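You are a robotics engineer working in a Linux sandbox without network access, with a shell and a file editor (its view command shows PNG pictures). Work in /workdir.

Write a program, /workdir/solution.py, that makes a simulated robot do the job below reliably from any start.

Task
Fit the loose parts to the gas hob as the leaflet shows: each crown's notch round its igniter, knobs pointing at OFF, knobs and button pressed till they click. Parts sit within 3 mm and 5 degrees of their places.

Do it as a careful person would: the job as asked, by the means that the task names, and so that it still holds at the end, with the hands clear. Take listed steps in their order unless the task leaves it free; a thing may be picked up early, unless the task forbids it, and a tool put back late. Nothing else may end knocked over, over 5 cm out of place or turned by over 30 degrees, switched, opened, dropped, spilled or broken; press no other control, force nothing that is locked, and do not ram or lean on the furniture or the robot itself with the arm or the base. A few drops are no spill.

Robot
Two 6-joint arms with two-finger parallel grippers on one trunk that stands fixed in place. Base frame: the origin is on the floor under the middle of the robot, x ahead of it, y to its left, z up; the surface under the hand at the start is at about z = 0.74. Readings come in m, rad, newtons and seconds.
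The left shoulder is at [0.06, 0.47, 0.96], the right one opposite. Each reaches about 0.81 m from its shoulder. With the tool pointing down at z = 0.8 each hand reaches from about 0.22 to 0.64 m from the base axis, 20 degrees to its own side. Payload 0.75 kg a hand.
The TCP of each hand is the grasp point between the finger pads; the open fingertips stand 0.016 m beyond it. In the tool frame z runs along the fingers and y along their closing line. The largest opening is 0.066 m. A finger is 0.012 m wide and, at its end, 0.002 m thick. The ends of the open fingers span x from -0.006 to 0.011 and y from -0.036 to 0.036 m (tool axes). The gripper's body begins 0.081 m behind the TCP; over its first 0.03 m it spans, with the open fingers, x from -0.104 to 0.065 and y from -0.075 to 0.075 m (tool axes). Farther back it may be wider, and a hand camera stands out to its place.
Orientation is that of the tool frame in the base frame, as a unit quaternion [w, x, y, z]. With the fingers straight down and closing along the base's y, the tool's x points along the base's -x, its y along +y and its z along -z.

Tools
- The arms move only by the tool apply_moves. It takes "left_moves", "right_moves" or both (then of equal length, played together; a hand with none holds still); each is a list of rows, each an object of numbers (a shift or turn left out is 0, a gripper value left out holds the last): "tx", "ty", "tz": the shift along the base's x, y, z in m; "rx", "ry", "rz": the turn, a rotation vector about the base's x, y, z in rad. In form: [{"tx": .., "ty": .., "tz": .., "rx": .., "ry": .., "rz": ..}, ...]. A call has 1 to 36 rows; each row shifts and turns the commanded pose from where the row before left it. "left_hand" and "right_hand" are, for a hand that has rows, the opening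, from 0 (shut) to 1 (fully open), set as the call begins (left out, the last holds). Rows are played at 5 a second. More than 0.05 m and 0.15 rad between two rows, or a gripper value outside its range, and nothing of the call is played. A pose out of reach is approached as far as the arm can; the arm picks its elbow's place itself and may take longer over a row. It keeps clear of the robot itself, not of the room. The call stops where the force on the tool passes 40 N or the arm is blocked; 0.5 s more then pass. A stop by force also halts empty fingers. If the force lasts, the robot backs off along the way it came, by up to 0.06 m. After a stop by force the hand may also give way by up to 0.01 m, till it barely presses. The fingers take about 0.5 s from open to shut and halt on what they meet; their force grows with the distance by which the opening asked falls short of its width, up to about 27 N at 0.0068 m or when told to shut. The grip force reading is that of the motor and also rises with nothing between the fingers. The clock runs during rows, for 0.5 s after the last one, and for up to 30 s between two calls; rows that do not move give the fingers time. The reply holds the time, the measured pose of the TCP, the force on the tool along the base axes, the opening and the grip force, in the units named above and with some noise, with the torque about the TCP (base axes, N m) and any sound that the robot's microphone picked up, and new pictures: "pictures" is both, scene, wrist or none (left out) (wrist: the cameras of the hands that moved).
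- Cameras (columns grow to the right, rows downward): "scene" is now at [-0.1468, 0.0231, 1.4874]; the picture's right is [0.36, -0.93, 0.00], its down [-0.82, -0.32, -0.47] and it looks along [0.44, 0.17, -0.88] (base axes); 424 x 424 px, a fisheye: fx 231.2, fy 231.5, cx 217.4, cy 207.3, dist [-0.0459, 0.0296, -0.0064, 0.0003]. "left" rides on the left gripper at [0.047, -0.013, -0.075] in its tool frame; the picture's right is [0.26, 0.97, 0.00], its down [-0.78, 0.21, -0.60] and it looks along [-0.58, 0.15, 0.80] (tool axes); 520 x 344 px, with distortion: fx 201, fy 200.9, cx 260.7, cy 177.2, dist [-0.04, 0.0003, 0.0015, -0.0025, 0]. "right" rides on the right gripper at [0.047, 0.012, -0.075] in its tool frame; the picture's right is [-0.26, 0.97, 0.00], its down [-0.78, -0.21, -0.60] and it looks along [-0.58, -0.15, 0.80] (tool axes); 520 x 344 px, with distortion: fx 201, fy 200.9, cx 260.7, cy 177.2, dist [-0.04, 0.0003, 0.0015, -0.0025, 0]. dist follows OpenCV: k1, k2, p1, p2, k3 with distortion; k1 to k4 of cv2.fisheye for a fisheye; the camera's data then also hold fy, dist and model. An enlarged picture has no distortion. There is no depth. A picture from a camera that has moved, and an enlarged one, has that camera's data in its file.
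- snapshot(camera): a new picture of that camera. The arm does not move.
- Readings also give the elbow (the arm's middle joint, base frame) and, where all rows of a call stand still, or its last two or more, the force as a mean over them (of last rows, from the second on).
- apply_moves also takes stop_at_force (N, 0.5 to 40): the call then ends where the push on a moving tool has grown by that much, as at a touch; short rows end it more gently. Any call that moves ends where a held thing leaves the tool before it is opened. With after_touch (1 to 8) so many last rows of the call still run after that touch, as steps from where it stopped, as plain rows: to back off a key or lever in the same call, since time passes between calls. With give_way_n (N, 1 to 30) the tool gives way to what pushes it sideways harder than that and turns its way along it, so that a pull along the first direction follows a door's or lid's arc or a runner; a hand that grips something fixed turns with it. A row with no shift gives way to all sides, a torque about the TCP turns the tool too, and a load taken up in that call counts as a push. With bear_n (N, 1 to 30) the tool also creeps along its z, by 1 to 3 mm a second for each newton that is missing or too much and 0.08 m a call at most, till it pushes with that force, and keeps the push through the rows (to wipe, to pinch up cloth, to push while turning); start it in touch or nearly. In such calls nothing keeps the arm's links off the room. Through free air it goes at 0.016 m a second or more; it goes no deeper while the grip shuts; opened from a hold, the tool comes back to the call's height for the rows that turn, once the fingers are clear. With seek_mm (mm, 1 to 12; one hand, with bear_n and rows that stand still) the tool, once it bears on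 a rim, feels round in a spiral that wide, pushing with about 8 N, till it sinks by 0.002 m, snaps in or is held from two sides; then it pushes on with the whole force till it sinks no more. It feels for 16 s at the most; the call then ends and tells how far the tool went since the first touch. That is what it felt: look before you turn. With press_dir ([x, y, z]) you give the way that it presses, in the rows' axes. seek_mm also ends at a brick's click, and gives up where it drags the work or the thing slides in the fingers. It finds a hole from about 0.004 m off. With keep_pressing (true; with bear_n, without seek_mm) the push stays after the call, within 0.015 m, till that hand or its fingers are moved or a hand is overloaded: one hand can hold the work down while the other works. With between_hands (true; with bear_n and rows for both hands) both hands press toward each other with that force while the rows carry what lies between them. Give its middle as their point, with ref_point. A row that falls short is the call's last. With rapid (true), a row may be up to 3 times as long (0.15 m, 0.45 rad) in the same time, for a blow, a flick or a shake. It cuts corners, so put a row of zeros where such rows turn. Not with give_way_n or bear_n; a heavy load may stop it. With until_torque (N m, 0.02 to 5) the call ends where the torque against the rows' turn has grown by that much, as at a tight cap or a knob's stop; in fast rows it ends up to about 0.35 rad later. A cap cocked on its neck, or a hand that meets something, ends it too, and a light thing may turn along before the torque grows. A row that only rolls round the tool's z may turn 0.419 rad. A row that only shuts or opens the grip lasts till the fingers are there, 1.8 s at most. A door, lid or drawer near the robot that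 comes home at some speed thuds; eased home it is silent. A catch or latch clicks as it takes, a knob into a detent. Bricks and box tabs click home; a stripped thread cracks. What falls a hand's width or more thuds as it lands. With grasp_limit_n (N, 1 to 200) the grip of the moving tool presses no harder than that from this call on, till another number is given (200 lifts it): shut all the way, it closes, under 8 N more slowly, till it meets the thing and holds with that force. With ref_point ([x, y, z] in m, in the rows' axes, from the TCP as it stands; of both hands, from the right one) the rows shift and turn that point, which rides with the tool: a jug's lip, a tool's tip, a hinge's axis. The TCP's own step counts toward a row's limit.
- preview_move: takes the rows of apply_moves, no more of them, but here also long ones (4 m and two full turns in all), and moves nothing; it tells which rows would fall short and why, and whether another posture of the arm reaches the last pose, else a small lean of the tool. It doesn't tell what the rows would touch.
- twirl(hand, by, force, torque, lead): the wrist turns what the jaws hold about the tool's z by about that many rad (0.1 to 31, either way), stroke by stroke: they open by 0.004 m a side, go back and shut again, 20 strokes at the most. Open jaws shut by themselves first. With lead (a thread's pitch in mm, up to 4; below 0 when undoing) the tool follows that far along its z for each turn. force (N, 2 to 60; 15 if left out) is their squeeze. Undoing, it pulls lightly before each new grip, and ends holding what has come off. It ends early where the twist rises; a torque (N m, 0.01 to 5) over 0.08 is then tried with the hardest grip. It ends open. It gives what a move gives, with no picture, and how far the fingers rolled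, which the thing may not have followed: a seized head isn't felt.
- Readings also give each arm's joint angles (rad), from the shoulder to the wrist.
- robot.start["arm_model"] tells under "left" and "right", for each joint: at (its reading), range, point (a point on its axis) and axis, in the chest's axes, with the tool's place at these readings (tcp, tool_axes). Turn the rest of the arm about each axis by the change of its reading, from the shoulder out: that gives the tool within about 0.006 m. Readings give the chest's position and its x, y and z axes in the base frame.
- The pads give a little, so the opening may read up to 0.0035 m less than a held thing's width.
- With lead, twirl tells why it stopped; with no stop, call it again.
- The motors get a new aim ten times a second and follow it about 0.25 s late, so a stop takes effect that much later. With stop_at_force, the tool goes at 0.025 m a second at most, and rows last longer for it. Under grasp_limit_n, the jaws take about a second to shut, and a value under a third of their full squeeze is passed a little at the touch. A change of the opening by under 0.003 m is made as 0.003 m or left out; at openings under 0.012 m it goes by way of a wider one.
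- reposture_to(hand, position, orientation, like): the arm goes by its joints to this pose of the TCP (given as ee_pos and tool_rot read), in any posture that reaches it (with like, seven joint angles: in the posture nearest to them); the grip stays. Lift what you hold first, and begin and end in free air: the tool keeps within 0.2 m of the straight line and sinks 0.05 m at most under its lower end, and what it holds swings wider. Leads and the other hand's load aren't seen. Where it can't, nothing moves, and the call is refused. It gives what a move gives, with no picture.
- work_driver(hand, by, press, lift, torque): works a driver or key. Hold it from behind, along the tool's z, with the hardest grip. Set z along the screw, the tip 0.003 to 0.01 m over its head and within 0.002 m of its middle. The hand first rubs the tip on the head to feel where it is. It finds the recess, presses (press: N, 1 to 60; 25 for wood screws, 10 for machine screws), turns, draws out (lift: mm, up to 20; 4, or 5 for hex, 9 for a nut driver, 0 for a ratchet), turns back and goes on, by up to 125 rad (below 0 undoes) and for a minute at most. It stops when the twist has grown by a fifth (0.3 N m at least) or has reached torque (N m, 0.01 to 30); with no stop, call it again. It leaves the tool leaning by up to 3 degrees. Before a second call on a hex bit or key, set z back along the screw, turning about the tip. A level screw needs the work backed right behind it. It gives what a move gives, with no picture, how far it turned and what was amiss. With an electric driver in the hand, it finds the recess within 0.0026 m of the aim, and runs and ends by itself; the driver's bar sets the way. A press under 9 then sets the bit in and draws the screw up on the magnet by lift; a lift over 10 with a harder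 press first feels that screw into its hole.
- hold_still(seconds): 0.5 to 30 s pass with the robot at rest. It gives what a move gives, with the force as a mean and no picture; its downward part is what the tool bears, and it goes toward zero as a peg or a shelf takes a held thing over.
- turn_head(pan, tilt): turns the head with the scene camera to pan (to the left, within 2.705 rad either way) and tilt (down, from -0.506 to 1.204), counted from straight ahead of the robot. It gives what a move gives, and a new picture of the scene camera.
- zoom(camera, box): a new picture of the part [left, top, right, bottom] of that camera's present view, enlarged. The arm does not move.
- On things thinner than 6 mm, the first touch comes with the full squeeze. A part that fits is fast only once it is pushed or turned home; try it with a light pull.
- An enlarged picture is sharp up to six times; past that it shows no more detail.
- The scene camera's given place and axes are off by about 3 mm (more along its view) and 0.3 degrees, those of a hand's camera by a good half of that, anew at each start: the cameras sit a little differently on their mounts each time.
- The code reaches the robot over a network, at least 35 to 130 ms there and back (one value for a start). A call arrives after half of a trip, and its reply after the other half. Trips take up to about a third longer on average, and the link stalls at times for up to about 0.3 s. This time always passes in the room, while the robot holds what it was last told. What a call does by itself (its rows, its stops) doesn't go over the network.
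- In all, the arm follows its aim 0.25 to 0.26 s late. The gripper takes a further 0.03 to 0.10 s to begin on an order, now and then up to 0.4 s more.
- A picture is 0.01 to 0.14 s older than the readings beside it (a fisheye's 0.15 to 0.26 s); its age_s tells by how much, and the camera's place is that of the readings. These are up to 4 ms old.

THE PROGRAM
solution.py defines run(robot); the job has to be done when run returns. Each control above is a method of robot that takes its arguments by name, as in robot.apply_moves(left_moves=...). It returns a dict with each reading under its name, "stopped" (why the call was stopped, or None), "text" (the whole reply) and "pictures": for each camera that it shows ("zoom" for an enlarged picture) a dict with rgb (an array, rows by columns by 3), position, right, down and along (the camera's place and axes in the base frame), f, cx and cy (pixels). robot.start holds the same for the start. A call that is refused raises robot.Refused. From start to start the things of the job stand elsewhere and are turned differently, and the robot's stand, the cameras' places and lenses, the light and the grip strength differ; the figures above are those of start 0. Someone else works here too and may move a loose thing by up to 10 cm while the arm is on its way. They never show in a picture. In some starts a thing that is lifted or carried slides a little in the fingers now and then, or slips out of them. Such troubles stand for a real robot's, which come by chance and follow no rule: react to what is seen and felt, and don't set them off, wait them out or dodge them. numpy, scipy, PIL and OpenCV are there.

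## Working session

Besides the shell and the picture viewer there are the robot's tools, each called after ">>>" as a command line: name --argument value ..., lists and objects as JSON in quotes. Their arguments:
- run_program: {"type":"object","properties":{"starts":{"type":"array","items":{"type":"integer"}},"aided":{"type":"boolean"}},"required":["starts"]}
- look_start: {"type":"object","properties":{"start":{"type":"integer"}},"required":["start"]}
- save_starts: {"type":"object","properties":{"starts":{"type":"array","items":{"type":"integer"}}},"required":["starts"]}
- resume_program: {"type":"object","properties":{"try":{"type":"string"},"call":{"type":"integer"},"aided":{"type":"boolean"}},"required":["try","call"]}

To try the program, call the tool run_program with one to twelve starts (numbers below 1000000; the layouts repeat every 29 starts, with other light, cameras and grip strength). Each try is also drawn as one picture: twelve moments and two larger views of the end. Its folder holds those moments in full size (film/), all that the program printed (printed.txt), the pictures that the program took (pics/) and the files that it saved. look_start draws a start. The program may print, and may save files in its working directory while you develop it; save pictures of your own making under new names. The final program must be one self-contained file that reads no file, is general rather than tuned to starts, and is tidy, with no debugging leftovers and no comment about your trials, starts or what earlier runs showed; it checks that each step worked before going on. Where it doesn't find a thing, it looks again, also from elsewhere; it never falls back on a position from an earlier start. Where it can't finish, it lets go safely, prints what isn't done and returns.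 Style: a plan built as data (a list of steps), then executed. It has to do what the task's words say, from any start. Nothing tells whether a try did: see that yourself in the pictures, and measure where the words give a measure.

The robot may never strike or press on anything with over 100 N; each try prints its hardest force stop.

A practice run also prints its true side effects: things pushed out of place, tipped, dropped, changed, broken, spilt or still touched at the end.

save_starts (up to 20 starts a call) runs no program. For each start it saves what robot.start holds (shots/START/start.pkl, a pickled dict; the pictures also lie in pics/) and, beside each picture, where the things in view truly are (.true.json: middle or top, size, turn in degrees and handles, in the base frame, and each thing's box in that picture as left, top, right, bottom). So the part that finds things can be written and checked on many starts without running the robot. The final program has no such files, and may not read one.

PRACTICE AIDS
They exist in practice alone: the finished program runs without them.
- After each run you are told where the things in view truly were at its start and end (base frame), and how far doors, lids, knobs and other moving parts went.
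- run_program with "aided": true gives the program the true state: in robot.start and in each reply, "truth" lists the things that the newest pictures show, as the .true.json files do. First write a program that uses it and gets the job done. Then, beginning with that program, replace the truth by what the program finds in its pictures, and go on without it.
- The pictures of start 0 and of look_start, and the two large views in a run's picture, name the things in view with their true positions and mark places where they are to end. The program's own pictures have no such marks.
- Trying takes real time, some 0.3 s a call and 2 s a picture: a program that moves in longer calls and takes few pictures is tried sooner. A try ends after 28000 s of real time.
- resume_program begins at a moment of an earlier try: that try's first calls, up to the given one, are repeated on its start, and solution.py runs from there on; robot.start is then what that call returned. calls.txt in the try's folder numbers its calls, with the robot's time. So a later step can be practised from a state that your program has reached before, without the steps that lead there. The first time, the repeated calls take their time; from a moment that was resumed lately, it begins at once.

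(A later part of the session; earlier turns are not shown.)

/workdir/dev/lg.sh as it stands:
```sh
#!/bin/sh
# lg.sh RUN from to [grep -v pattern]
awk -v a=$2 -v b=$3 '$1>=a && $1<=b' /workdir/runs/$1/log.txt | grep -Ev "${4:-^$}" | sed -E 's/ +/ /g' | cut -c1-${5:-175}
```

```bash
cd /workdir; cat src/m_job.py src/k_move.py src/j_plan.py
```

```text
# ---------------------------------------------------------------- the job

# How a part may have slid and swivelled in the fingers, in the tool's axes.
IN_HAND = np.diag(np.square(np.r_[mm(3, 1, 3), np.array([2, 15, 3]) * DEG]))
# What passes as seated, within the 3 mm and 5 degrees that are allowed; a part that turns freely is set closer.
ABOVE, ASKEW, ASKEW_IF_FREE = 2.3 * MM, 4 * DEG, 2 * DEG
TRIES = 16                # the most actions for one step


class Job(Finder):
    """Handles the parts."""

    def __init__(self, robot):
        super().__init__(robot)
        self.done = set()
        self.undone = set()       # steps whose parts have just been taken off again
        self.tries = dict.fromkeys(STEPS, 0)
        self.troubles = dict.fromkeys(STEPS, "not seen to be right")
        self.heard = {step: [] for step in STEPS}
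        self.misses = []          # arms and tool poses with which a part wasn't got

    @property
    def clicked(self):
        return self.link.sounds[-1:] == ["snap"]

    # Taking and leaving

    def approach(self, leg):
        """Brings the open fingers right above a part, measuring it on the way; gives the height left to its hold."""
        arm, part, planned = leg.arm, leg.part, leg.part.place
        clear = (part.kind.height - part.kind.hold + 16 * MM) * UP
        self.travel(arm, shifted(planned @ leg.grasp @ pose([0, 0, -0.05]), mm(0, 0, 15)), part.kind.approach)
        for keep, above in ((3, 6 * MM), (1, 0)):
            if not self.measure(arm, part, keep):
                self.lose(part)
            change = gap(planned, part.place)
            if norm(change[:3]) > 15 * MM or norm(change[3:]) > 12 * DEG:
                raise Trouble(f"the {part.kind.name} lies otherwise than planned for")
            arm.settle(shifted(part.place @ leg.grasp, clear + above * UP), 2 * MM, 3.5 * MM)
        return clear

    def take(self, leg):
        arm, part, kind = leg.arm, leg.part, leg.part.kind
        clear = self.approach(leg)
        tool = part.place @ leg.grasp
        hold = carry(tool, PAD)
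        arm.steer(PAD, hold + clear - mm(0, 0, 5))
        arm.trim(PAD, hold + clear - mm(0, 0, 7), 0.6 * MM)
        for _ in range(3):
            arm.steer(PAD, hold)
            miss = hold - carry(arm.tool, PAD)
            if norm(miss[:2]) < 1.2 * MM and abs(miss[2]) < 1.3 * MM:
                break
        arm.grip(0)
        if abs(arm.opening + 1.8 * MM - kind.span(leg.grasp)) > 2.5 * MM:
            self.misses.append((arm, tool))
            self.let_go(arm, kind.approach)
            raise Trouble(f"the fingers missed the {kind.name}")
        grip = inverse(arm.tool) @ part.place
        grip[1, 3] -= carry(grip @ leg.grasp, PAD)[1]       # the fingers have centred it
        self.held = Hold(arm, part, grip)

    def lift(self):
        """Raises the part in hand. One that lies too far out for that is drawn nearer; one that is stuck is let go."""
        arm, part = self.held.arm, self.held.part
        if self.room.way_out(part).any():
            arm.settle(shifted(arm.tool, self.room.way_out(part) + 2 * MM * UP), 2 * MM, 3 * MM, tries=3)
        before = arm.tool
        for nearer in mm(0, 15, 30) if self.room.stands(part.place) else [0]:
            arm.line(shifted(before, 30 * MM * UP + nearer * arm.inward(before)))
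            if arm.tool[2, 3] - before[2, 3] > 10 * MM:
                return
        self.let_go(arm, part.kind.release)
        raise Trouble(f"the {part.kind.name} is stuck")

    def let_go(self, arm, opening):
        arm.line(arm.tool)
        arm.grip(opening)
        self.held = None
        arm.line(shifted(arm.tool, mm(0, 0, 30)))

    def measure_held(self):
        """Finds how the part lies in the fingers, and where they are over the hob."""
        arm, part, grip = self.held.arm, self.held.part, self.held.grip
        part.place = arm.tool @ grip
        close = arm.look(part.surroundings)
        axes = both_axes(arm.mount[:3, :3].T) @ lever(grip[:3, 3] - PAD)
        fit, _ = part.kind.fit(close, inverse(arm.mount) @ grip, axes @ IN_HAND @ axes.T, 8, part.turn_known)
        if fit.matched < TRACKED:
            raise Trouble(f"the {part.kind.name} doesn't lie in the fingers as it should")
        self.held.grip = arm.mount @ fit.place
        self.place_by_hob(arm, part, close, fit)

    def over(self, goal, height):
        """The tool's pose that holds the part this high over a place."""
        return shifted(goal @ inverse(self.held.grip), height * UP)

    def line_up(self, leg, height):
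        """Brings the part in hand right over its goal, making up for how it lies in the fingers."""
        arm, terrain = leg.arm, Terrain(self.room, without=leg.part)
        for _ in range(4):
            self.measure_held()
            if hand_costs(arm, self.over(leg.goal, 0)[None], terrain, leg.part.kind.release) > max(7, leg.cost + 2):
                raise Trouble(f"the {leg.part.kind.name} has slid too far in the fingers")
            miss = gap(arm.tool, self.over(leg.goal, height))
            arm.settle(self.over(leg.goal, height), 1.5 * MM, 2.5 * MM)
            if not leg.final or (norm(miss[:3]) < 5 * MM and norm(miss[3:]) < 2 * DEG):
                return

    def set_down(self, goal, result=None):
        """Lowers the part in hand on a free spot that it hangs over."""
        arm, part = self.held.arm, self.held.part
        arm.lower(self.held.grip[:3, 3], goal[:3, 3])
        part.place = upright(goal, self.room.floor(goal[:3, 3]))
        if result:
            part.kind, part.place, part.turn_known = result.kind, result.place, result.turn_known
        self.let_go(arm, part.kind.release)

    def put_aside(self):
        """Leaves the part in hand on a free spot nearby, with the hand turned as it is."""
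        self.lift()
        arm, part = self.held.arm, self.held.part
        place, terrain = arm.tool @ self.held.grip, Terrain(self.room, without=part)
        goals = free_spots(self.room, part.kind, terrain, [place[:3, 3]])[:150]
        goals[:, :3, :3] = place[:3, :3]
        goals[:, 2, 3] += part.kind.radius * np.sin(lean(place))
        costs = hand_costs(arm, goals @ inverse(self.held.grip), terrain, part.kind.release)
        goal = goals[np.argmin(costs + 5 * norm(goals[:, :3, 3] - place[:3, 3]))]
        self.travel(arm, self.over(goal, 35 * MM))
        arm.settle(self.over(goal, 12 * MM), 2 * MM, 3 * MM)
        part.turn_known = not part.kind.period
        self.set_down(goal)

    def drag(self, part):
        """Draws a part nearer that no usual grasp can get at."""
        leg = choose_drag(self.arms, self.room, part)
        if leg.cost > HIGHEST_COST or not isinstance(part.kind, (Disc, PushFit)):
            self.give_up(part)
        self.take(leg)
        leg.arm.settle(self.over(leg.goal, MM), 4 * MM, 3 * MM, tries=2)
        part.place = upright(leg.arm.tool @ self.held.grip, part.place[2, 3])
        self.let_go(leg.arm, part.kind.approach)

    # Fitting

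    def insert(self, step, goal):
        """Lowers the part in hand into its seat; tells whether a picture shows that it has gone in."""
        arm, foot, seat = self.held.arm, self.held.grip[:3, 3], goal[:3, 3]
        inside = min(step.depth - 1.2 * MM, 3.5 * MM)
        arm.steer(foot, seat + (step.depth + 3 * MM) * UP)
        arm.trim(foot, seat + step.depth * UP, 0.4 * MM)
        if arm.lower(foot, seat) > inside:
            arm.feel_for_hole(foot)
        self.measure_held()
        miss = self.held.part.place[:3, 3] - seat
        return miss[2] < inside and norm(miss[:2]) < 3.5 * MM

    def bring(self, step, part, direct=True):
        """Takes a part to its seat, or a leg nearer to it."""
        if not part.turn_known and not self.examine(part):
            self.lose(part)
        if part.kind is step.kind:
            seat = self.room.hob @ step.seat
            leg = choose_leg(self.arms, self.room, part, seat, self.misses, direct and part.turn_known)
        else:
            leg = choose_tipping(self.arms, self.room, part)
        if leg.cost > HIGHEST_COST:
            return self.drag(part)
        arm, entry = leg.arm, step.entry if leg.final else 12 * MM
        self.take(leg)
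        self.lift()
        self.travel(arm, self.over(leg.goal, entry + 25 * MM))
        for _ in range(3):
            self.line_up(leg, entry)
            if not leg.final:
                return self.set_down(leg.goal, leg.result)
            if self.insert(step, leg.goal):
                return self.let_go(arm, part.kind.release)
            self.lift()
        raise Trouble(f"the {part.kind.name} doesn't go into its seat")

    def uncover(self, step, part):
        """Takes off the uppermost of the parts that lie over a step's own."""
        while step.covers(self.room):
            part = step.covers(self.room)[0]
            step = part.step
        self.done.discard(step)
        self.undone.add(step)
        self.bring(step, part, direct=False)

    def twist(self, step, part):
        """Turns a seated part toward its right heading."""
        def goal():
            return turned(part.place, -np.clip(step.offset(self.room, part)[2], -45 * DEG, 45 * DEG))

        leg = choose_grasp(self.arms, self.room, part, [part.place, goal()], part.kind.approach)
        if leg.cost > HIGHEST_COST:
            return self.bring(step, part)
        self.take(leg)
        self.measure_held()
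        leg.arm.settle(self.over(goal(), 0), MM, 2 * MM, tries=3)
        part.place = leg.arm.tool @ self.held.grip
        self.let_go(leg.arm, part.kind.release)

    def press_home(self, step, part):
        """Presses on the top of a seated part with the shut fingers, harder and harder till it clicks."""
        leg = choose_grasp(self.arms, self.room, part, [part.place], part.kind.approach)
        if leg.cost > HIGHEST_COST:
            raise Trouble(f"no hand can get at the {step.name}")
        arm = leg.arm
        self.approach(leg)
        arm.grip(0)
        arm.trim(TIP, part.top, MM)
        arm.lower(TIP, part.top)
        for force in range(10, 40, 5):
            if self.clicked or norm(carry(arm.tool, TIP) - part.top) > 7 * MM or arm.push(TIP, force)["stopped"]:
                break
        arm.line(shifted(arm.tool, mm(0, 0, 35)))

    # Steps

    def remedy(self, step, part):
        """What has to be done about a part that has been measured at its seat; None if it is right."""
        shift, tilt, yaw = step.offset(self.room, part)
        covered = step.covers(self.room)
        free = not covered and not self.clicked and part.kind is not SUPPORT
        ease = 1.5 if covered or part.kind.clicks else 1
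        if norm(shift[:2]) > ease * step.play or abs(shift[2]) > ease * ABOVE or tilt > ease * 3 * DEG:
            return self.uncover if covered else self.bring
        if abs(yaw) > (ASKEW_IF_FREE if free else ASKEW):
            return self.twist if free else self.uncover if covered else self.bring
        return self.press_home if part.kind.clicks and not self.clicked else None

    def inspect(self, step, part):
        """The remedy for a part at its seat; what looks amiss is looked at from a second side.

        A covered part has passed before and shows little, so it takes both views to reject it.
        """
        remedies = []
        for _ in self.sights(part, slant=0.35):
            remedies.append(self.remedy(step, part))
            if remedies[-1] in (None, self.press_home) or len(remedies) == 2:
                return remedies[-1]
        if step.covers(self.room):
            return None
        return remedies[-1] if remedies else self.lose(part)

    def part_for(self, step):
        """The step's own part, else the free one that is easiest to fit; None if there is none."""
        def effort(part):
            if part.step or step.is_near(self.room, part):
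                return 0
            return 1 + choose_leg(self.arms, self.room, part, self.room.hob @ step.seat).cost

        own = [part for part in self.room.parts if part.step is step]
        free = [part for part in self.room.parts if part.kind.proper is step.kind and not (part.step or part.given_up)]
        part = min(own or free, key=effort, default=None)
        if part:
            part.step = step
        return part

    def recover(self):
        """Frees the hand after a trouble, and looks for a part that has been lost."""
        if self.held:
            arm, part = self.held.arm, self.held.part
            arm.grip(0)
            part.place = arm.tool @ self.held.grip
            if arm.opening < 0.5 * part.kind.width:
                self.held = None
                self.lose(part)
            self.put_aside()
        if self.lost_at is not None:
            self.find(len(self.room.parts) + 1)

    def do(self, step):
        """Works at a step till a picture shows that it is done, or it has been tried often enough."""
        self.link.sounds = self.heard[step]
        self.done.discard(step)
        for part in self.room.parts:
            part.given_up = False
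        while self.tries[step] < TRIES:
            try:
                self.recover()
                part = self.part_for(step)
                if not part:
                    self.troubles[step] = f"no {step.kind.name} was found that a hand can get at"
                    return
                action = self.inspect(step, part) if step.is_near(self.room, part) else self.bring
                if not action:
                    self.done.add(step)
                    return
                action(step, part)
            except Trouble as trouble:
                self.troubles[step] = str(trouble)
            self.tries[step] += 1

    def work(self, plan):
        """Goes through the plan, and back in it to any part that had to be taken off again."""
        position = 0
        while position < len(plan):
            step = plan[position]
            if step.after in (None, *(done.name for done in self.done)):
                self.do(step)
            position = min([position + 1, *map(plan.index, self.undone)])
            self.undone.clear()

    def withdraw(self):
        """Puts down what is still in hand and takes both hands out of the way."""
        for _ in range(3):
            try:
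                if self.held:
                    self.recover()
                return self.park()
            except Trouble as trouble:
                print(f"While withdrawing: {trouble}")


def run(robot):
    job = Job(robot)
    try:
        job.survey()
        job.work(PLAN)
    except Trouble as trouble:
        print(f"Stopped: {trouble}")
    job.withdraw()
    for step in STEPS:
        if step not in job.done:
            print(f"Not done: {step.name} ({job.troubles[step]})")
# ---------------------------------------------------------- getting about

LEAST_REACH = 15 * MM     # an arm that is stretched farther on its way reads forces that aren't there


@dataclass
class Hold:
    arm: Arm
    part: Part
    grip: np.ndarray          # the part's place in the tool's frame


class Mover:
    """Moves one arm at a time over the table, while the other one waits high up."""

    def __init__(self, robot):
        self.link = Link(robot)
        self.arms = [Arm(self.link, name) for name in ("left", "right")]
        self.out = list(self.arms)
        self.room = None
        self.held = None

    def route(self, arm, goal, opening, margin):
        """A short way to a pose that spares the arm's reach, as low over everything as is safe."""
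        points, part = hand_points(opening)[0], None
        if self.held:
            part = self.held.part
            points = np.vstack([points, carry(self.held.grip, np.vstack(part.kind.blocks))])
        terrain, routes = self.room and Terrain(self.room, without=part), []
        for bow in mm(0, 40, 100):
            tools = arm.arc(goal, bow)
            if terrain:
                lift = terrain.depths(tools, points, 3).max(axis=-1)
                needed = ndimage.maximum_filter1d(tools[:, 2, 3] + np.minimum(lift + margin, 0.1), 3)
                ridge = np.minimum(np.maximum.accumulate(needed), np.maximum.accumulate(needed[::-1])[::-1])
                tools[:, 2, 3] = np.maximum(tools[:, 2, 3], ridge)
            reach = arm.joints_for(tools)[1]
            tools[:, :3, 3] += arm.inward(tools) * np.maximum(LEAST_REACH - reach, 0)[:, None]
            cost = norm(np.diff(tools[:, :3, 3], axis=0)).sum() + 0.04 * np.exp(-reach / LEAST_REACH).sum()
            routes.append((cost, [*tools, goal]))
        return min(routes, key=lambda route: route[0])[1]

    def cross(self, arm, goal, opening=None):
        """Moves to a pose; after a stop, by a higher way."""
        for margin in mm(6, 25, 45):
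            route = self.route(arm, goal, max(arm.opening, opening or 0), margin)
            stopped = arm.follow(route, opening=opening)["stopped"]
            arm.untangle()
            miss = gap(arm.tool, goal)
            if not stopped and norm(miss[:3]) < 40 * MM and norm(miss[3:]) < 20 * DEG:
                return
        raise Trouble(f"the {arm.name} arm didn't get through")

    def park(self, but=None):
        for arm in [arm for arm in self.out if arm is not but]:
            self.cross(arm, arm.home)
            self.out.remove(arm)

    def travel(self, arm, goal, opening=None):
        self.park(but=arm)
        self.out = [arm]
        self.cross(arm, goal, opening)

    def views(self, point, distance, count, facing=UP):
        """Brings a hand's camera to one good place after another for seeing a point, and yields its arm."""
        terrain = Terrain(self.room)
        views = [(cost + 0.3 * (arm not in self.out), arm, tool)
                 for arm in self.arms for cost, tool in viewpoints(arm, terrain, point, distance, facing)]
        for _, arm, tool in sorted(views, key=lambda view: view[0])[:count]:
            self.travel(arm, tool, WIDEST)
            yield arm


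# --------------------------------------------------------------- the plan

@dataclass(frozen=True, eq=False)
class Step:
    name: str
    kind: Kind
    seat: np.ndarray          # in the hob's frame
    depth: float              # how far above its seat the part begins to go in
    entry: float              # from how far above it the part goes straight down
    play: float               # how far aside it may seem to lie
    after: str = None         # the step whose part this one covers

    def offset(self, room, part):
        """A part's shift from the seat, its tilt and its turn."""
        place = inverse(room.hob @ self.seat) @ part.place
        return place[:3, 3], lean(place), wrap(heading(place), self.kind.period) if self.kind.period else 0.0

    def is_near(self, room, part):
        return part.kind is self.kind and norm(self.offset(room, part)[0]) < 15 * MM

    def covers(self, room):
        """The parts that have been put over this step's own."""
        return [part for part in room.parts
                if part.step and part.step.after == self.name and part.step.is_near(room, part)]


# Of each sort, the seat farthest from the loose parts comes first, so that nothing is carried over a fitted part.
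# The igniters stand toward the front of their burners; the OFF marks lie behind the spindles.
CROWN_STEPS = [Step(f"{b.name} crown", CROWNS[b.size], pose(b.centre + mm(0, 0, 2.6), about_z(np.pi)), *mm(5, 21, 2.6))
               for b in BURNERS]
CAP_STEPS = [Step(f"{b.name} cap", CAPS[b.size], pose(b.centre + mm(0, 0, 18)), *mm(6, 15, 2.6), f"{b.name} crown")
             for b in BURNERS]
LATER_STEPS = [
    *(Step(f"{b.name} pan support", SUPPORT, pose(b.centre + mm(0, 0, 2.5), about_z(np.pi / 4)), *mm(3.3, 25, 3.5),
           f"{b.name} cap") for b in reversed(BURNERS)),
    *(Step(f"{name} knob", KNOB, pose(centre + mm(0, 0, 3.3)), *mm(10.5, 20, 3.5))
      for name, centre in SPINDLES.items()),
    Step("spark button", BUTTON, pose(SPARK_STEM + mm(0, 0, 3.7)), *mm(7.5, 17, 3.5)),
]
STEPS = CROWN_STEPS + CAP_STEPS + LATER_STEPS
KINDS = list(dict.fromkeys(step.kind for step in STEPS))

# A step that comes again is checked, and put right if need be. A jolt may turn a bare
# crown, so each is checked before and after its cap goes on; in the end all steps are.
PLAN = [
    *CROWN_STEPS,
    *(step for crown, cap in zip(CROWN_STEPS, CAP_STEPS) for step in (crown, cap, crown)),
    *LATER_STEPS,
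    *STEPS,
]
```

```bash
cd /workdir; sh dev/lg.sh 037_start98 495 530
```

```text
 495 fit 495 pan support m0.64 n300 [-1.5 0.9 0.2 0.3 0.1 -0.4] mark 0.56
 495 fit 495 pan support m0.64 n300 [-0.3 0.7 0.5 0.1 0.1 -0.4] mark 0.56
 496 fit 496 hob m0.81 n173 [-0.2 0.5 -0.5 -0.1 0.1 0.0] 
 496 MEASURE pan support True True at [-88.1 60.4 811.7] yaw 134.9 tilt 0.1
 496 CHECK front pan support ok [0.3 0.4 0.7 0.1 -0.1] 
 496 END front pan support True 1024s
 496 STEP rear left pan support
 496 LEG left pan support from [242.9 452.3 -45.5 0.0 0.0 -23.4] to [-65.5 -340.0 -45.5 -0.0 -0.0 -90.0] relay cost 8.8 tilt 47 q [-0.35 1.13 0.8 -0.86 0.79 1.34]
 497 cross left [0.653 0.769 0.841] miss [-5.8 0.3 -10.2 0.0 0.9 0.2]
 498 fit 498 pan support m0.72 n324 [-0.1 -2.2 -0.6 -0.3 0.1 -0.2] mark 0.79
 498 MEASURE pan support True True at [242.8 450.4 763.0] yaw -23.7 tilt 0.0
 503 settle True [-0.1 -0.4 -0.1 0.1 -0.1 0.0] F [-15. -5. 2.] n 5
 504 fit 504 pan support m0.72 n326 [0.5 0.4 -0.4 -0.2 0.1 0.0] mark 0.87
 504 MEASURE pan support True True at [243.3 450.9 763.0] yaw -23.6 tilt 0.0
 505 settle True [-0.7 -0.7 -2.0 -0.0 0.3 0.0] F [-19. -6. 4.] n 1
 506 steer [1.2 -0.4 0.6] dz -3.0 F [-20. -6. 4.]
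 507 steer [1.4 0.2 0.4] dz 0.0 F [4. 2. 1.]
 508 steer [-0.3 -0.1 -2.3] dz 0.0 F [ 9. 4. -0.]
 509 steer [-0.6 0.4 1.8] dz -12.2 F [-6. -3. 3.]
 510 steer [1.1 0.3 2.1] dz -1.8 F [2. 0. 4.]
 511 steer [-0.6 -0.5 -0.9] dz -2.1 F [-18. -6. 4.]
 512 grip 0.0 -> 5.7 [-0.2 -0.4 -1.2 0.0 0.1 0.2]
 513 line [-1.5 -0.9 -14.1 -0.8 1.3 -0.1] F [ 16. 5. -11.] n 1
 514 STOPPED apply_moves stopped in row 4 (left hand): the force on the tool passed its limit at 40 N (the readings are from after the stop); the commanded pose is now the mea
 515 STOPPED apply_moves stopped in row 4 (left hand): the force on the tool passed its limit at 40 N (the readings are from after the stop); the commanded pose is now the mea
 516 STOPPED apply_moves stopped in row 4 (left hand): the force on the tool passed its limit at 40 N (the readings are from after the stop); the commanded pose is now the mea
 516 TROUBLE the left arm didn't get through
 517 grip 0.0 -> 5.5 [0.1 0.8 0.5 0.0 0.0 -0.1]
 517 ACT put_aside
 518 line [-0.7 1.7 -10.2 0.0 0.7 -0.4] F [ 16. 5. -10.] n 1
 519 STOPPED apply_moves stopped in row 4 (left hand): the force on the tool passed its limit at 55 N (the readings are from after the stop); the commanded pose is now the mea
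 520 STOPPED apply_moves stopped in row 5 (left hand): the force on the tool passed its limit at 40 N (the readings are from after the stop); the commanded pose is now the mea
 521 cross left [0.567 0.773 0.846] miss [0.5 0.8 3.3 -0.0 -0.2 0.3]
 522 settle True [-0.2 0.4 1.1 -0.1 0.1 0.4] F [2. 0. 1.] n 1
 523 steer [-0.3 0.2 1.3] dz -3.5 F [-0. -0. 3.]
 524 steer [2.9 1.0 2.3] dz -3.5 F [ 2. -0. 3.]
 525 steer [2.5 -0.4 1.0] dz -3.5 F [-4. -1. 2.]
 526 steer [1.2 0.0 2.4] dz -3.5 F [-0. -0. 3.]
 527 steer [-0.1 2.0 0.9] dz -3.5 F [3. 0. 4.]
 528 steer [1.9 0.5 -0.3] dz -3.5 F [ 1. -1. 4.]
 529 line [0.8 1.1 0.2 0.2 -0.3 -0.4] F [4. 1. 1.] n 1
 530 grip 18.0 -> 17.8 [-0.1 -0.0 -0.1 0.1 0.1 -0.1]
```

```bash
cd /workdir; ls runs/037_start98; sed -n '510,523p' runs/037_start98/calls.txt | cut -c1-900; cat src/h_arm.py src/e_arm.py
```

```text
calls.txt
film
film.png
fits.pkl
log.txt
pics
printed.txt
scans.pkl
solution.py
510 812.5 s apply_moves
511 813.5 s apply_moves
512 815.0 s apply_moves
513 816.3 s apply_moves
514 817.8 s apply_moves
515 819.3 s apply_moves
516 820.9 s apply_moves
517 822.2 s apply_moves
518 823.4 s apply_moves
519 825.0 s apply_moves
520 826.6 s apply_moves
521 829.3 s apply_moves
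522 830.4 s apply_moves
523 831.4 s apply_moves
# ------------------------------------------------------------------- arms

ROW_KEYS = ("tx", "ty", "tz", "rx", "ry", "rz")
# What the readings may miss: each joint's zero, the arm's place, and a rest that changes with posture.
LASTING_ERRORS = np.r_[np.array([1.2, 0.5, 0.7, 3.5, 3.0, 3.5]) * DEG, mm(10, 10, 10)]
PASSING_ERRORS = np.r_[mm(0.7, 0.7, 0.7), np.full(3, 0.3 * DEG)]
READING_GRAIN = 0.4 * MM
STIFFNESS = np.array([43.0, 265.0, 227.0, 10.0, 37.0, 10.0])      # of the joints, in N m per rad


class Link:
    """The robot, with its newest readings and the sounds that have not been attended to."""

    def __init__(self, robot):
        self.robot = robot
        self.readings = robot.start
        self.sounds = []

    def call(self, name, **arguments):
        try:
            reply = getattr(self.robot, name)(**arguments)
        except self.robot.Refused as refusal:
            raise Trouble(f"{name} was refused: {refusal}") from refusal
        if "left_ee_pos" in reply:
            self.readings = reply
        self.sounds += re.findall("snap|pop", str(reply.get("heard")))
        return reply

    def picture(self, camera, box=None):
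        if box is None:
            return Picture(self.call("snapshot", camera=camera)["pictures"][camera])
        return Picture(self.call("zoom", camera=camera, box=box)["pictures"]["zoom"])


class Arm:
    """An arm that is moved by true poses; its camera teaches it the errors of its readings."""

    def __init__(self, link, name):
        self.link, self.name = link, name
        start = link.robot.start
        self.kinematics = Kinematics(start["arm_model"][name], np.array(start["chest position"]))
        self.home = pose([0.27, self.kinematics.shoulder[1], 1.08], DOWN)
        self.errors = np.zeros(15)
        self.covariance = np.diag(np.square(np.r_[LASTING_ERRORS, PASSING_ERRORS]))
        self.slack = np.zeros(6)
        self.seen_from = self.reading
        self.lens = Picture(start["pictures"][name])
        self.told_mount = inverse(self.reading) @ self.lens.camera
        self.mount, self.mount_matched = self.told_mount, 0.5
        self.fit_mount(self.lens)

    @property
    def reading(self):
        w, x, y, z = self.link.readings[f"{self.name}_tool_rot"]
        return pose(self.link.readings[f"{self.name}_ee_pos"], Rotation.from_quat([x, y, z, w]).as_matrix())

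    @property
    def joints(self):
        return self.kinematics.solve(self.reading)[0]

    @property
    def opening(self):
        return self.link.readings[f"{self.name}_grip_width"]

    @property
    def wrench(self):
        return np.r_[self.link.readings[f"{self.name}_ft_force"], self.link.readings[f"{self.name}_ft_torque"]]

    @property
    def tool(self):
        return self._true(self.reading, self.errors)[0]

    def _true(self, reading, errors):
        """The true pose that goes with a reading, and how it depends on the errors."""
        tool, jacobian = self.kinematics.forward(self.kinematics.solve(reading)[0] + errors[:6])
        return nudged(shifted(tool, errors[6:9]), errors[9:]), np.c_[jacobian, np.eye(6)[:, :3], np.eye(6)]

    def joints_for(self, tools):
        """The joint readings at these true poses, and the reach that is left there."""
        tools = np.array(tools)
        tools[..., :3, 3] -= self.errors[6:9] + self.errors[9:12]
        tools[..., :3, :3] = turn(-self.errors[12:]) @ tools[..., :3, :3]
        joints, reach = self.kinematics.solve(tools)
        return joints - self.errors[:6], reach

    def inward(self, tools):
        """The level direction from these poses toward the shoulder."""
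        return unit((self.kinematics.shoulder - tools[..., :3, 3]) * [1, 1, 0])

    # Seeing

    def fit_mount(self, picture):
        """Finds where the camera sits on the hand by how the fingers show in its picture."""
        fit = fit_shape([picture], finger_shape(self.opening), inverse(self.told_mount),
                        spread(2.5 * MM, 0.25 * DEG), keep=12)
        if fit.matched > self.mount_matched:
            self.mount, self.mount_matched = inverse(fit.place), fit.matched

    def look(self, points=None):
        """A picture, enlarged on the points if there are any, whose camera stands where it is believed to be."""
        self.lens.camera = self.tool @ self.mount
        picture = self.link.picture(self.name, None if points is None else self.lens.frame(points, 6))
        picture.reading = picture.camera @ inverse(self.told_mount)
        moved = gap(self.seen_from, picture.reading)
        kept = np.r_[np.ones(9), np.full(6, np.exp(-0.02 - norm(moved[:3]) / 0.2 - norm(moved[3:])))]
        self.errors *= kept
        self.covariance *= np.outer(kept, kept)
        self.covariance[9:, 9:] += np.diag((1 - kept[9:] ** 2) * PASSING_ERRORS ** 2)
        self.covariance[9:12, 9:12] += np.eye(3) * READING_GRAIN ** 2 * (norm(moved[:3]) > 0.2 * MM)
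        self.seen_from = picture.reading
        picture.camera = self._true(picture.reading, self.errors)[0] @ self.mount
        picture.cover(finger_blocks(self.opening), inverse(self.mount))
        return picture

    def _view(self, reading, errors, place):
        """A place of the room in the camera's frame, and how that depends on the errors."""
        tool, jacobian = self._true(reading, errors)
        camera = tool @ self.mount
        axes = both_axes(camera[:3, :3].T)
        return inverse(camera) @ place, -axes @ lever(place[:3, 3] - tool[:3, 3]) @ jacobian, axes

    def expect(self, picture, place, doubt):
        """Where a thing should stand in the camera's frame, and the covariance of that."""
        expected, jacobian, axes = self._view(picture.reading, self.errors, place)
        return expected, jacobian @ self.covariance @ jacobian.T + axes @ doubt @ axes.T

    def learn(self, pictures, place, doubt, fit):
        """Corrects the errors by a fit that began from expect(); gives the thing's place in the room."""
        reading, errors = pictures[0].reading, self.errors
        for _ in range(3):
            expected, jacobian, axes = self._view(reading, errors, place)
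            total = jacobian @ self.covariance @ jacobian.T + axes @ doubt @ axes.T
            gain = self.covariance @ jacobian.T @ np.linalg.inv(total)
            errors = self.errors + gain @ (gap(expected, fit.place) + jacobian @ (errors - self.errors))
        self.errors = errors
        self.covariance = self.covariance - gain @ (total - fit.covariance) @ gain.T
        camera = self._true(reading, errors)[0] @ self.mount
        for picture in pictures:
            picture.camera = camera
        return camera @ fit.place

    # Moving

    def _play(self, path, rest=0, opening=None, **options):
        """Plays a path of poses as read, which begins at the present one."""
        rows = []
        for start, end in zip(path, path[1:]):
            twist = gap(start, end)
            count = int(max(norm(twist[:3]) / 0.04, norm(twist[3:]) / 0.14)) + 1
            rows += [dict(zip(ROW_KEYS, map(float, twist / count)))] * count
        rows += [{"tx": 0.0}] * rest
        if opening is not None:
            options[f"{self.name}_hand"] = float(np.clip(opening / WIDEST, 0, 1))
        for first in range(0, len(rows), 36):
            reply = self.link.call("apply_moves", **{f"{self.name}_moves": rows[first:first + 36]}, **options)
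            if reply["stopped"]:
                self.slack = np.zeros(6)
                if "left the tool" in reply["stopped"]:
                    raise Trouble("the part slipped out of the fingers")
                break
        return reply

    def _band(self):
        """How far each joint's command can change before friction lets the joint follow."""
        wrist = carry(self.reading, [0, 0, -self.kinematics.hand]) - self.kinematics.shoulder
        return np.array([0.003, 0.026 * norm(wrist[:2]), 0.004, 0.001, 0.001, 0.001])

    def follow(self, tools, pressing=False, **options):
        """Moves through these true poses, taking up the slack of the joints' friction.

        A pressing move adds to the push that the last one has left; any other begins by easing it.
        """
        before, band = self.joints, self._band()
        goals = self.joints_for(tools)[0]
        slack, last, aims = self.slack if pressing else np.clip(self.slack, -band, band), before, [before + self.slack]
        for k, goal in enumerate(goals):
            way = np.sign(goal - last)
            slack = np.where(np.abs(goal - last) > 0.0015, way * np.maximum(way * slack, band), slack)
            aims += [last + slack] * (k == 0) + [goal + slack]
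            last = goal
        reply = self._play([self.kinematics.forward(aim)[0] for aim in aims], **options)
        moved = self.joints - before
        self.slack = slack + last - self.joints
        if not pressing:
            self.slack = np.where((np.abs(moved) > 0.0025) & (len(goals) == 1),
                                  np.sign(moved) * band, np.clip(self.slack, -band, band))
        if reply["stopped"]:
            self.slack = np.zeros(6)
        return reply

    def line(self, tool, step=0.03, **options):
        """Moves straight to a true pose."""
        start = self.tool
        twist = gap(start, tool)
        count = int(max(norm(twist[:3]) / step, norm(twist[3:]) / 0.12)) + 1
        return self.follow([nudged(start, twist * (k + 1) / count) for k in range(count)], **options)

    def settle(self, tool, aside=0.7 * MM, upright=1.5 * MM, tries=6):
        """Repeats a move till the hand is there; tells whether it is."""
        for attempt in range(tries + 1):
            miss = gap(self.tool, tool)
            if norm(miss[:2]) < aside and abs(miss[2]) < upright and norm(miss[3:]) < 10 * aside:
                return True
            if attempt < tries:
                self.line(tool)
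        return False

    def steer(self, point, target, **options):
        """Brings a point of the tool to a near target: up or down by the arm, aside by the wrist, which sticks less."""
        tool = self.tool
        wrist = carry(tool, [0, 0, -self.kinematics.hand])
        swing = turn(np.cross(UP, target - carry(tool, point)) / (carry(tool, point) - wrist)[2])
        tool = pose(wrist - swing @ wrist, swing) @ tool
        return self.line(shifted(tool, target - carry(tool, point)), step=6 * MM, **options)

    def trim(self, point, target, aside, tries=4):
        """Steers a point of the tool till it is right above the target, rising again if it has sunk below that."""
        for _ in range(tries):
            present = carry(self.tool, point)
            if norm((target - present)[:2]) < aside:
                return
            self.steer(point, np.r_[target[:2], max(present[2], target[2])])

    def lower(self, point, target):
        """Takes a point of the tool down to a target by short steps, till it sticks; gives the height that is left."""
        left, stalls = carry(self.tool, point)[2] - target[2], 0
        for _ in range(12):
            before = left
            self.steer(point, target + max(before - 3.5 * MM, -1.5 * MM) * UP, pressing=True)
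            left = carry(self.tool, point)[2] - target[2]
            stalls = stalls + 1 + (self.wrench[2] > 7) if before - left < 0.8 * MM else 0
            if left < 1.2 * MM or stalls >= 2:
                break
        return left

    def _lead(self, point, force):
        """How far the joints' commands lie beyond them while a point of the tool presses down with this force."""
        tool, jacobian = self.kinematics.forward(self.joints + self.errors[:6])
        wound = -force * (lever(tool[:3, :3] @ point) @ jacobian)[2] / STIFFNESS
        return wound + np.sign(wound) * np.minimum(self._band(), 3 * np.abs(wound))

    def feel_for_hole(self, point):
        self._play([self.reading], rest=3, bear_n=3, seek_mm=3, press_dir=[0, 0, -1])
        self.slack = self._lead(point, 3)

    def push(self, point, force):
        """Presses a point of the tool straight down with about this force; the next move eases it again."""
        before, wound = self.joints, self._lead(point, force)
        felt = -self.wrench @ self.kinematics.forward(before)[1] / STIFFNESS
        aims = before + self.slack + np.linspace(0, wound - felt, 5)
        reply = self._play([self.kinematics.forward(aim)[0] for aim in aims], rest=3)
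        self.slack = np.zeros(6) if reply["stopped"] else aims[-1] - self.joints
        return reply

    def arc(self, goal, bow):
        """True poses from here to the goal, with the wrist swinging round the shoulder, drawn in on the way by bow."""
        ends = []
        for tool in (self.tool, goal):
            wrist = carry(tool, [0, 0, -self.kinematics.hand]) - self.kinematics.shoulder
            waist, yaw = np.arctan2(wrist[1], wrist[0]), heading(tool[:3, :3] @ DOWN)
            swing = turn_of(about_z(-yaw) @ tool[:3, :3] @ DOWN)
            ends.append(np.r_[norm(wrist[:2]), waist, tool[2, 3], wrap(yaw - waist), swing])
        change = ends[1] - ends[0]
        travel = norm(change[:3] * [1, max(ends[0][0], ends[1][0]), 1]) + 0.2 * norm(change[4:])
        count = int(max(travel / 0.032, (abs(change[1] + change[3]) + norm(change[4:])) / 0.12)) + 1
        tools = []
        for share in np.linspace(0, 1, count + 1):
            radius, waist, height, yaw, *swing = ends[0] + share * change
            rotation = about_z(waist + yaw) @ turn(swing) @ DOWN
            position = (self.kinematics.shoulder + about_z(waist)[:, 0] * (radius - bow * np.sin(np.pi * share))
                        + rotation[:, 2] * self.kinematics.hand)
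            tools.append(pose([*position[:2], height], rotation))
        return np.array(tools)

    def untangle(self):
        """Takes a wrist that has turned over on the way back to its usual posture, high over the table."""
        if np.abs(np.array(self.link.readings[f"{self.name}_joint angles"])[TURNING] - self.joints).max() > 1:
            self._play([self.reading, shifted(self.reading, mm(0, 0, 100))])
            try:
                self.link.call("reposture_to", hand=self.name, position=self.home[:3, 3].tolist(),
                               orientation=[0, 0, 1, 0], like=[0, -0.5, 0, 2, 0, 1.65, 0])
            except Trouble:
                self.follow(self.arc(self.home, 0))
            self.slack = np.zeros(6)

    def grip(self, opening):
        return self._play([self.reading], rest=3, opening=opening)


# ------------------------------------------------------------- kinematics

TURNING = [0, 1, 3, 4, 5, 6]


class Kinematics:
    """A six-joint arm with a spherical wrist, from the robot's own description."""

    def __init__(self, model, chest):
        self.limits = np.array(model["range"])[TURNING]
        self.axes = unit(np.array(model["axis"], float)[TURNING])
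        self.points = np.array(model["point"])[TURNING] + chest
        self.tool = pose(np.array(model["tcp"]) + chest,
                         Rotation.from_matrix(np.array(model["tool_axes"]).T).as_matrix())
        self.tool, self.axes, self.points = self._chain(-np.array(model["at"])[TURNING])
        self.signs = np.sign(self.axes.sum(axis=1))
        self.shoulder = self.points[1]
        self.upper = (self.points[2] - self.shoulder)[[0, 2]]
        self.forearm = self.points[4, 2] - self.points[2, 2]
        self.hand = self.tool[2, 3] - self.points[4, 2]

    def _chain(self, joints):
        frame, axes, points = np.eye(4), [], []
        for axis, point, rotation in zip(self.axes, self.points, turn(self.axes * joints[:, None])):
            axes.append(frame[:3, :3] @ axis)
            points.append(carry(frame, point))
            frame = frame @ pose(point - rotation @ point, rotation)
        return frame @ self.tool, np.array(axes), np.array(points)

    def forward(self, joints):
        """The tool's pose and its Jacobian."""
        tool, axes, points = self._chain(joints)
        return tool, np.c_[np.cross(axes, tool[:3, 3] - points), axes].T

    def solve(self, tools):
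        """Elbow-up joints for tool poses, and how much reach is left (below 0: too far)."""
        rotations = tools[..., :3, :3] @ self.tool[:3, :3].T
        wrist = tools[..., :3, 3] - self.hand * rotations[..., 2] - self.shoulder
        waist = np.arctan2(wrist[..., 1], wrist[..., 0])
        upper, span = norm(self.upper), norm(wrist)
        cosine = (span ** 2 - upper ** 2 - self.forearm ** 2) / (2 * upper * self.forearm)
        bend = np.arccos(np.clip(cosine, -1, 1))
        slope = (np.arctan2(norm(wrist[..., :2]), wrist[..., 2])
                 - np.arctan2(self.forearm * np.sin(bend), upper + self.forearm * np.cos(bend)))
        offset = np.arctan2(*self.upper)
        forearm = Rotation.from_euler("ZY", np.stack([waist, slope + bend], axis=-1)).as_matrix()
        m = np.swapaxes(forearm, -1, -2) @ rotations
        joints = np.stack([waist, slope - offset, bend + offset,
                           np.arctan2(m[..., 1, 2], m[..., 0, 2]),
                           np.arccos(np.clip(m[..., 2, 2], -1, 1)),
                           np.arctan2(m[..., 2, 1], -m[..., 2, 0])], axis=-1)
        return joints * self.signs, upper + self.forearm - span
```

```bash
cd /workdir; sh dev/lg.sh 037_start98 513 521 '^$' 900; cat dev/hook.py | head -120
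```

```text
 513 line [-1.5 -0.9 -14.1 -0.8 1.3 -0.1] F [ 16. 5. -11.] n 1
 514 STOPPED apply_moves stopped in row 4 (left hand): the force on the tool passed its limit at 40 N (the readings are from after the stop); the commanded pose is now the measured one
 515 STOPPED apply_moves stopped in row 4 (left hand): the force on the tool passed its limit at 40 N (the readings are from after the stop); the commanded pose is now the measured one
 516 STOPPED apply_moves stopped in row 4 (left hand): the force on the tool passed its limit at 40 N (the readings are from after the stop); the commanded pose is now the measured one
 516 TROUBLE the left arm didn't get through
 517 grip 0.0 -> 5.5 [0.1 0.8 0.5 0.0 0.0 -0.1]
 517 ACT put_aside
 518 line [-0.7 1.7 -10.2 0.0 0.7 -0.4] F [ 16. 5. -10.] n 1
 519 STOPPED apply_moves stopped in row 4 (left hand): the force on the tool passed its limit at 55 N (the readings are from after the stop); the commanded pose is now the measured one
 520 STOPPED apply_moves stopped in row 5 (left hand): the force on the tool passed its limit at 40 N (the readings are from after the stop); the commanded pose is now the measured one
 521 cross left [0.567 0.773 0.846] miss [0.5 0.8 3.3 -0.0 -0.2 0.3]

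# ---- debug hooks (never part of the final program)
import pickle, time, functools, traceback
np.set_printoptions(precision=4, suppress=True, linewidth=200)
_log = open('log.txt', 'w'); _st = dict(n=0, calls=0, pic=0, t0=time.time(), job=None, depth=0, truth=[], thob=None)
def LOG(*a): print('%4d' % _st['calls'], ' ' * _st['depth'], *a, file=_log, flush=True)
def md(g): return '[' + ' '.join('%.1f' % v for v in np.asarray(g) * [1e3, 1e3, 1e3, 57.3, 57.3, 57.3][:len(g)]) + ']'
def _dump(p):
    d = {k: v for k, v in p.__dict__.items() if k not in ('rgb', '_blurred', 'hidden')}; d['hidden'] = np.packbits(p.hidden); return d
def _wrap(owner, name, after=None, before=None):
    f = getattr(owner, name) if not isinstance(owner, dict) else owner.get(name)
    if f is None: return
    def g(*a, **k):
        pre = before(*a, **k) if before else None
        _st['depth'] += 1
        try: r = f(*a, **k)
        except Trouble:
            _st['insettle'] = _st['inpart'] = _st['inspot'] = False; raise
        finally: _st['depth'] -= 1
        if after: after(r, pre, *a, **k)
        return r
    if isinstance(owner, dict): owner[name] = g
    else: setattr(owner, name, g)
def _note_truth(r):
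    t = r.get('truth')
    if t is None: return
    if isinstance(t, dict): t = t.get('things', [x for v in t.values() if isinstance(v, list) for x in v])
    _st['truth'] = t
    for x in t:
        if x['name'] == 'gas hob' and _st['thob'] is None: _st['thob'] = np.array(x['centre'])
def _call(r, pre, self, name, **k):
    _st['calls'] += 1
    if _st['calls'] > _st.get('limit', 1500): raise RuntimeError('call limit')
    if r.get('stopped'): LOG('STOPPED', name, r['stopped'])
    for line in r.get('text', '').split('\n'):
        if any(w in line.lower() for w in ('heard', 'short')): LOG('TEXT', line[:220])
    if name in ('zoom', 'snapshot', 'turn_head'): _note_truth(r)
_wrap(Link, 'call', _call)
_TN = {'small crown': ('small burner crown', -90), 'medium crown': ('medium burner crown', -90), 'small cap': ('small burner cap', 0), 'medium cap': ('medium burner cap', 0), 'pan support': ('pan support', 45), 'knob': ('hob knob', 90), 'spark button': ('spark button cap', 0)}
def _vs(job, part):
    """believed middle (hob frame, z absolute) and its error against the truth"""
    rel = inverse(job.room.hob) @ part.place; mid = carry(rel, part.kind.height / 2 * UP); mid[2] += job.room.hob[2, 3]
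    s = 'at %s yaw %.1f tilt %.1f' % (md(mid), heading(rel) / DEG, lean(rel) / DEG)
    name, off = _TN[part.kind.proper.name]; s = type(part.kind).__name__ + ' ' + s if part.kind.proper is not part.kind else s
    T = [t for t in _st['truth'] if t['name'] == name]
    if not T or _st['thob'] is None: return s
    P = [np.array(t['centre']) - _st['thob'] * [1, 1, 0] for t in T]; k = np.argmin(norm(np.array(P) - mid)); t = T[k]
    dy = wrap(heading(rel) - (t['yaw'] + off) * DEG, part.kind.period) / DEG if part.kind.period else 0
    return s + ' TRUE %s yaw %.0f tilt %.0f ERR %s %.1f' % (md(P[k]), wrap((t['yaw'] + off) * DEG) / DEG, t['tilt'], md(mid - P[k]), dy)
def _pic(r, pre, self, camera, box=None):
    r.number = _st['calls']; r.name = camera if box is None else 'zoom'
_wrap(Link, 'picture', _pic)
_fits = open('fits.pkl', 'wb')
def _sname(shape):
    if shape is HOB_SHAPE: return 'hob'
    for k in KINDS + [t for k in KINDS for t in k.toppled]:
        if shape is k.shape or shape is k.outline: return k.name + ('' if k.proper is k else ' ' + type(k).__name__)
    return 'other'
def _rec(pics, shape, fit, e, c, note=''):
    if not hasattr(pics[0], 'number'): return
    pickle.dump(dict(pics=[_dump(p) for p in pics], shape=_sname(shape), rows=shape.rows if _sname(shape) == 'other' else None, solids=shape.solids, place=fit.place, e=e, c=c, matched=fit.matched, count=fit.count, note=note, call=_st['calls'], truth=_st['truth']), _fits); _fits.flush()
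    R = np.kron(np.eye(2), pics[0].camera[:3, :3])
    LOG('fit', pics[0].number, _sname(shape), 'm%.2f n%.0f' % (fit.matched, fit.count), md(R @ gap(e, fit.place)), note)
def _fs(r, pre, pics, shape, e, c, *a, **k):
    if not _st.get('inpart'): _rec(pics, shape, r, e, c)
_wrap(globals(), 'fit_shape', _fs)
_wrap(globals(), 'fit_under_cap', lambda r, pre, pic, kind, *a: _rec([pic], kind.shape, r, r.place, np.eye(6), 'capped'))
_wrap(Kind, 'turn_by_mark', lambda r, *a: _st.update(mark=r[1]))
def _fp0(*a, **k): _st['inpart'] = True; _st['mark'] = 0
def _fp(r, pre, kind, pic, e, c, *a, **k):
    _st['inpart'] = False
    if not _st.get('inspot') or kind.looks_right(pic, *r): _rec([pic], kind.shape, r[0], e, c, 'mark %.2f' % _st['mark'] + ' spot' * bool(_st.get('inspot')))
_wrap(Kind, 'fit', _fp, _fp0); _wrap(OnSide, 'fit', _fp, _fp0)
_wrap(globals(), 'spot', lambda *a, **k: _st.update(inspot=False), lambda *a, **k: _st.update(inspot=True))
def _mv(r, pre, self, tool, *a, **k):
    LOG('settle' if isinstance(r, bool) else 'line', r if isinstance(r, bool) else '', md(gap(tool, self.tool)), 'F', self.wrench[:3].round(0), 'n', _st['calls'] - pre) if (isinstance(r, bool) or not _st.get('insettle')) else None
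    if isinstance(r, bool): _st['insettle'] = False
def _se0(*a, **k): _st['insettle'] = True; return _st['calls']
_wrap(Arm, 'settle', _mv, _se0); _wrap(Arm, 'line', _mv, lambda *a, **k: _st['calls'])
_wrap(Arm, 'grip', lambda r, pre, self, o, **k: LOG('grip %.1f -> %.1f' % (o * 1e3, self.opening * 1e3), md(gap(pre, self.tool))), lambda self, *a, **k: self.tool)
_wrap(Arm, 'push', lambda r, pre, self, p, f: LOG('push', f, md(gap(pre, self.tool)), self.wrench[:3].round(0)), lambda self, *a, **k: self.tool)
_wrap(Arm, 'feel_for_hole', lambda r, pre, self, *a: LOG('SEEK', md(gap(pre, self.tool)), self.wrench[:3].round(0)), lambda self, *a, **k: self.tool)
def _rel(job, p): return md(np.r_[(inverse(job.room.hob) @ p)[:3, 3], turn_of(p[:3, :3])])
_wrap(Job, 'cross', lambda r, pre, self, arm, goal, *a, **k: LOG('cross', arm.name, goal[:3, 3].round(3), 'miss', md(gap(goal, arm.tool))))
def _leg(self, leg, *a):
    t = leg.part.place @ leg.grasp
    LOG('LEG', leg.arm.name, leg.part.kind.name, 'from', _rel(self, leg.part.place), 'to', _rel(self, leg.goal), 'final' if leg.final else 'relay', 'cost %.1f tilt %.0f' % (leg.cost, np.arccos(min(1, -t[2, 2])) / DEG), 'q', leg.arm.joints_for(t)[0].round(2))
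_wrap(Job, 'approach', None, _leg)
_wrap(Job, 'do', lambda r, pre, self, step: LOG('END', step.name, step in self.done, '%.0fs' % (time.time() - _st['t0'])), lambda self, step: LOG('STEP', step.name))
def _prep(r, pre, self):
    LOG('HOB', self.room.hob[:3, 3], '%.2f' % (heading(self.room.hob) / DEG), _st['thob'], 'leaflet', _rel(self, self.room.leaflet), [(a.errors[:9].round(3), round(a.mount_matched, 2)) for a in self.arms])
    for p in self.room.parts: LOG('part', p.kind.name, _rel(self, p.place), p.turn_known)
_wrap(Job, 'survey', _prep, lambda self: _note_truth(self.link.robot.start))
def _in0(*a, **k): _st['insettle'] = True
def _steer(r, pre, self, point, target, **k):
    _st['insettle'] = False
    LOG('steer', md(carry(self.tool, point) - target), 'dz %.1f' % (1e3 * (target[2] - pre)), 'F', self.wrench[:3].round(0))
_wrap(Arm, 'steer', _steer, lambda self, point, *a, **k: (_in0(), carry(self.tool, point)[2])[1])
_wrap(Job, 'measure', lambda r, pre, self, arm, part, *a, **k: LOG('MEASURE', part.kind.name, r, part.turn_known, _vs(self, part)))
_wrap(Job, 'measure_held', lambda r, pre, self: LOG('HELD', self.held.part.kind.name, 'slid', md(gap(pre, self.held.grip)), _vs(self, self.held.part)), lambda self: self.held.grip)
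_wrap(Job, 'insert', lambda r, pre, self, step, goal: LOG('INSERTED', step.name, r, md(gap(goal, self.held.part.place))))
_wrap(Job, 'remedy', lambda r, pre, self, step, part: LOG('CHECK', step.name, ('ok' if not r else 'press' if r == self.press_home else 'REMEDY'), md(np.r_[step.offset(self.room, part)[0], step.offset(self.room, part)[1:]]), _vs(self, part).partition('TRUE')[2]))
for _n in ('twist', 'press_home', 'put_aside', 'find', 'uncover'): _wrap(Job, _n, None, lambda *a, _n=_n, **k: LOG('ACT', _n))
_wrap(Job, 'adopt', lambda r, pre, self, s, **k: LOG('ADOPT', len(s), 'sightings ->', [(p.kind.name, _rel(self, p.place)) for p in self.room.parts if p not in pre] if not k else len(self.room.parts)), lambda self, *a, **k: list(self.room.parts))
_scans = open('scans.pkl', 'wb')
def _scan(self, pic, centre):
    pickle.dump(dict(pic=_dump(pic), centre=centre, hob=self.room.hob, leaflet=self.room.leaflet, missing=[k.name for k in self.missing()], parts=[(_sname(p.kind.shape), p.place) for p in self.room.parts], truth=_st['truth'], thob=_st['thob'], lost=self.lost_at), _scans); _scans.flush()
_wrap(Job, 'scan', None, _scan)
_Tr = Trouble.__init__
def _tr(self, *a): _Tr(self, *a); LOG('TROUBLE', *a)
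Trouble.__init__ = _tr
_run = run
def run(robot):
    try: _run(robot)
    except Exception: LOG('CRASH', traceback.format_exc()); raise
    LOG('FINISHED %.0fs' % (time.time() - _st['t0']), 'clock', robot.hold_still(seconds=0.5)['clock'])
_wrap(Job, 'drag', None, lambda *a: LOG('ACT drag'))
```

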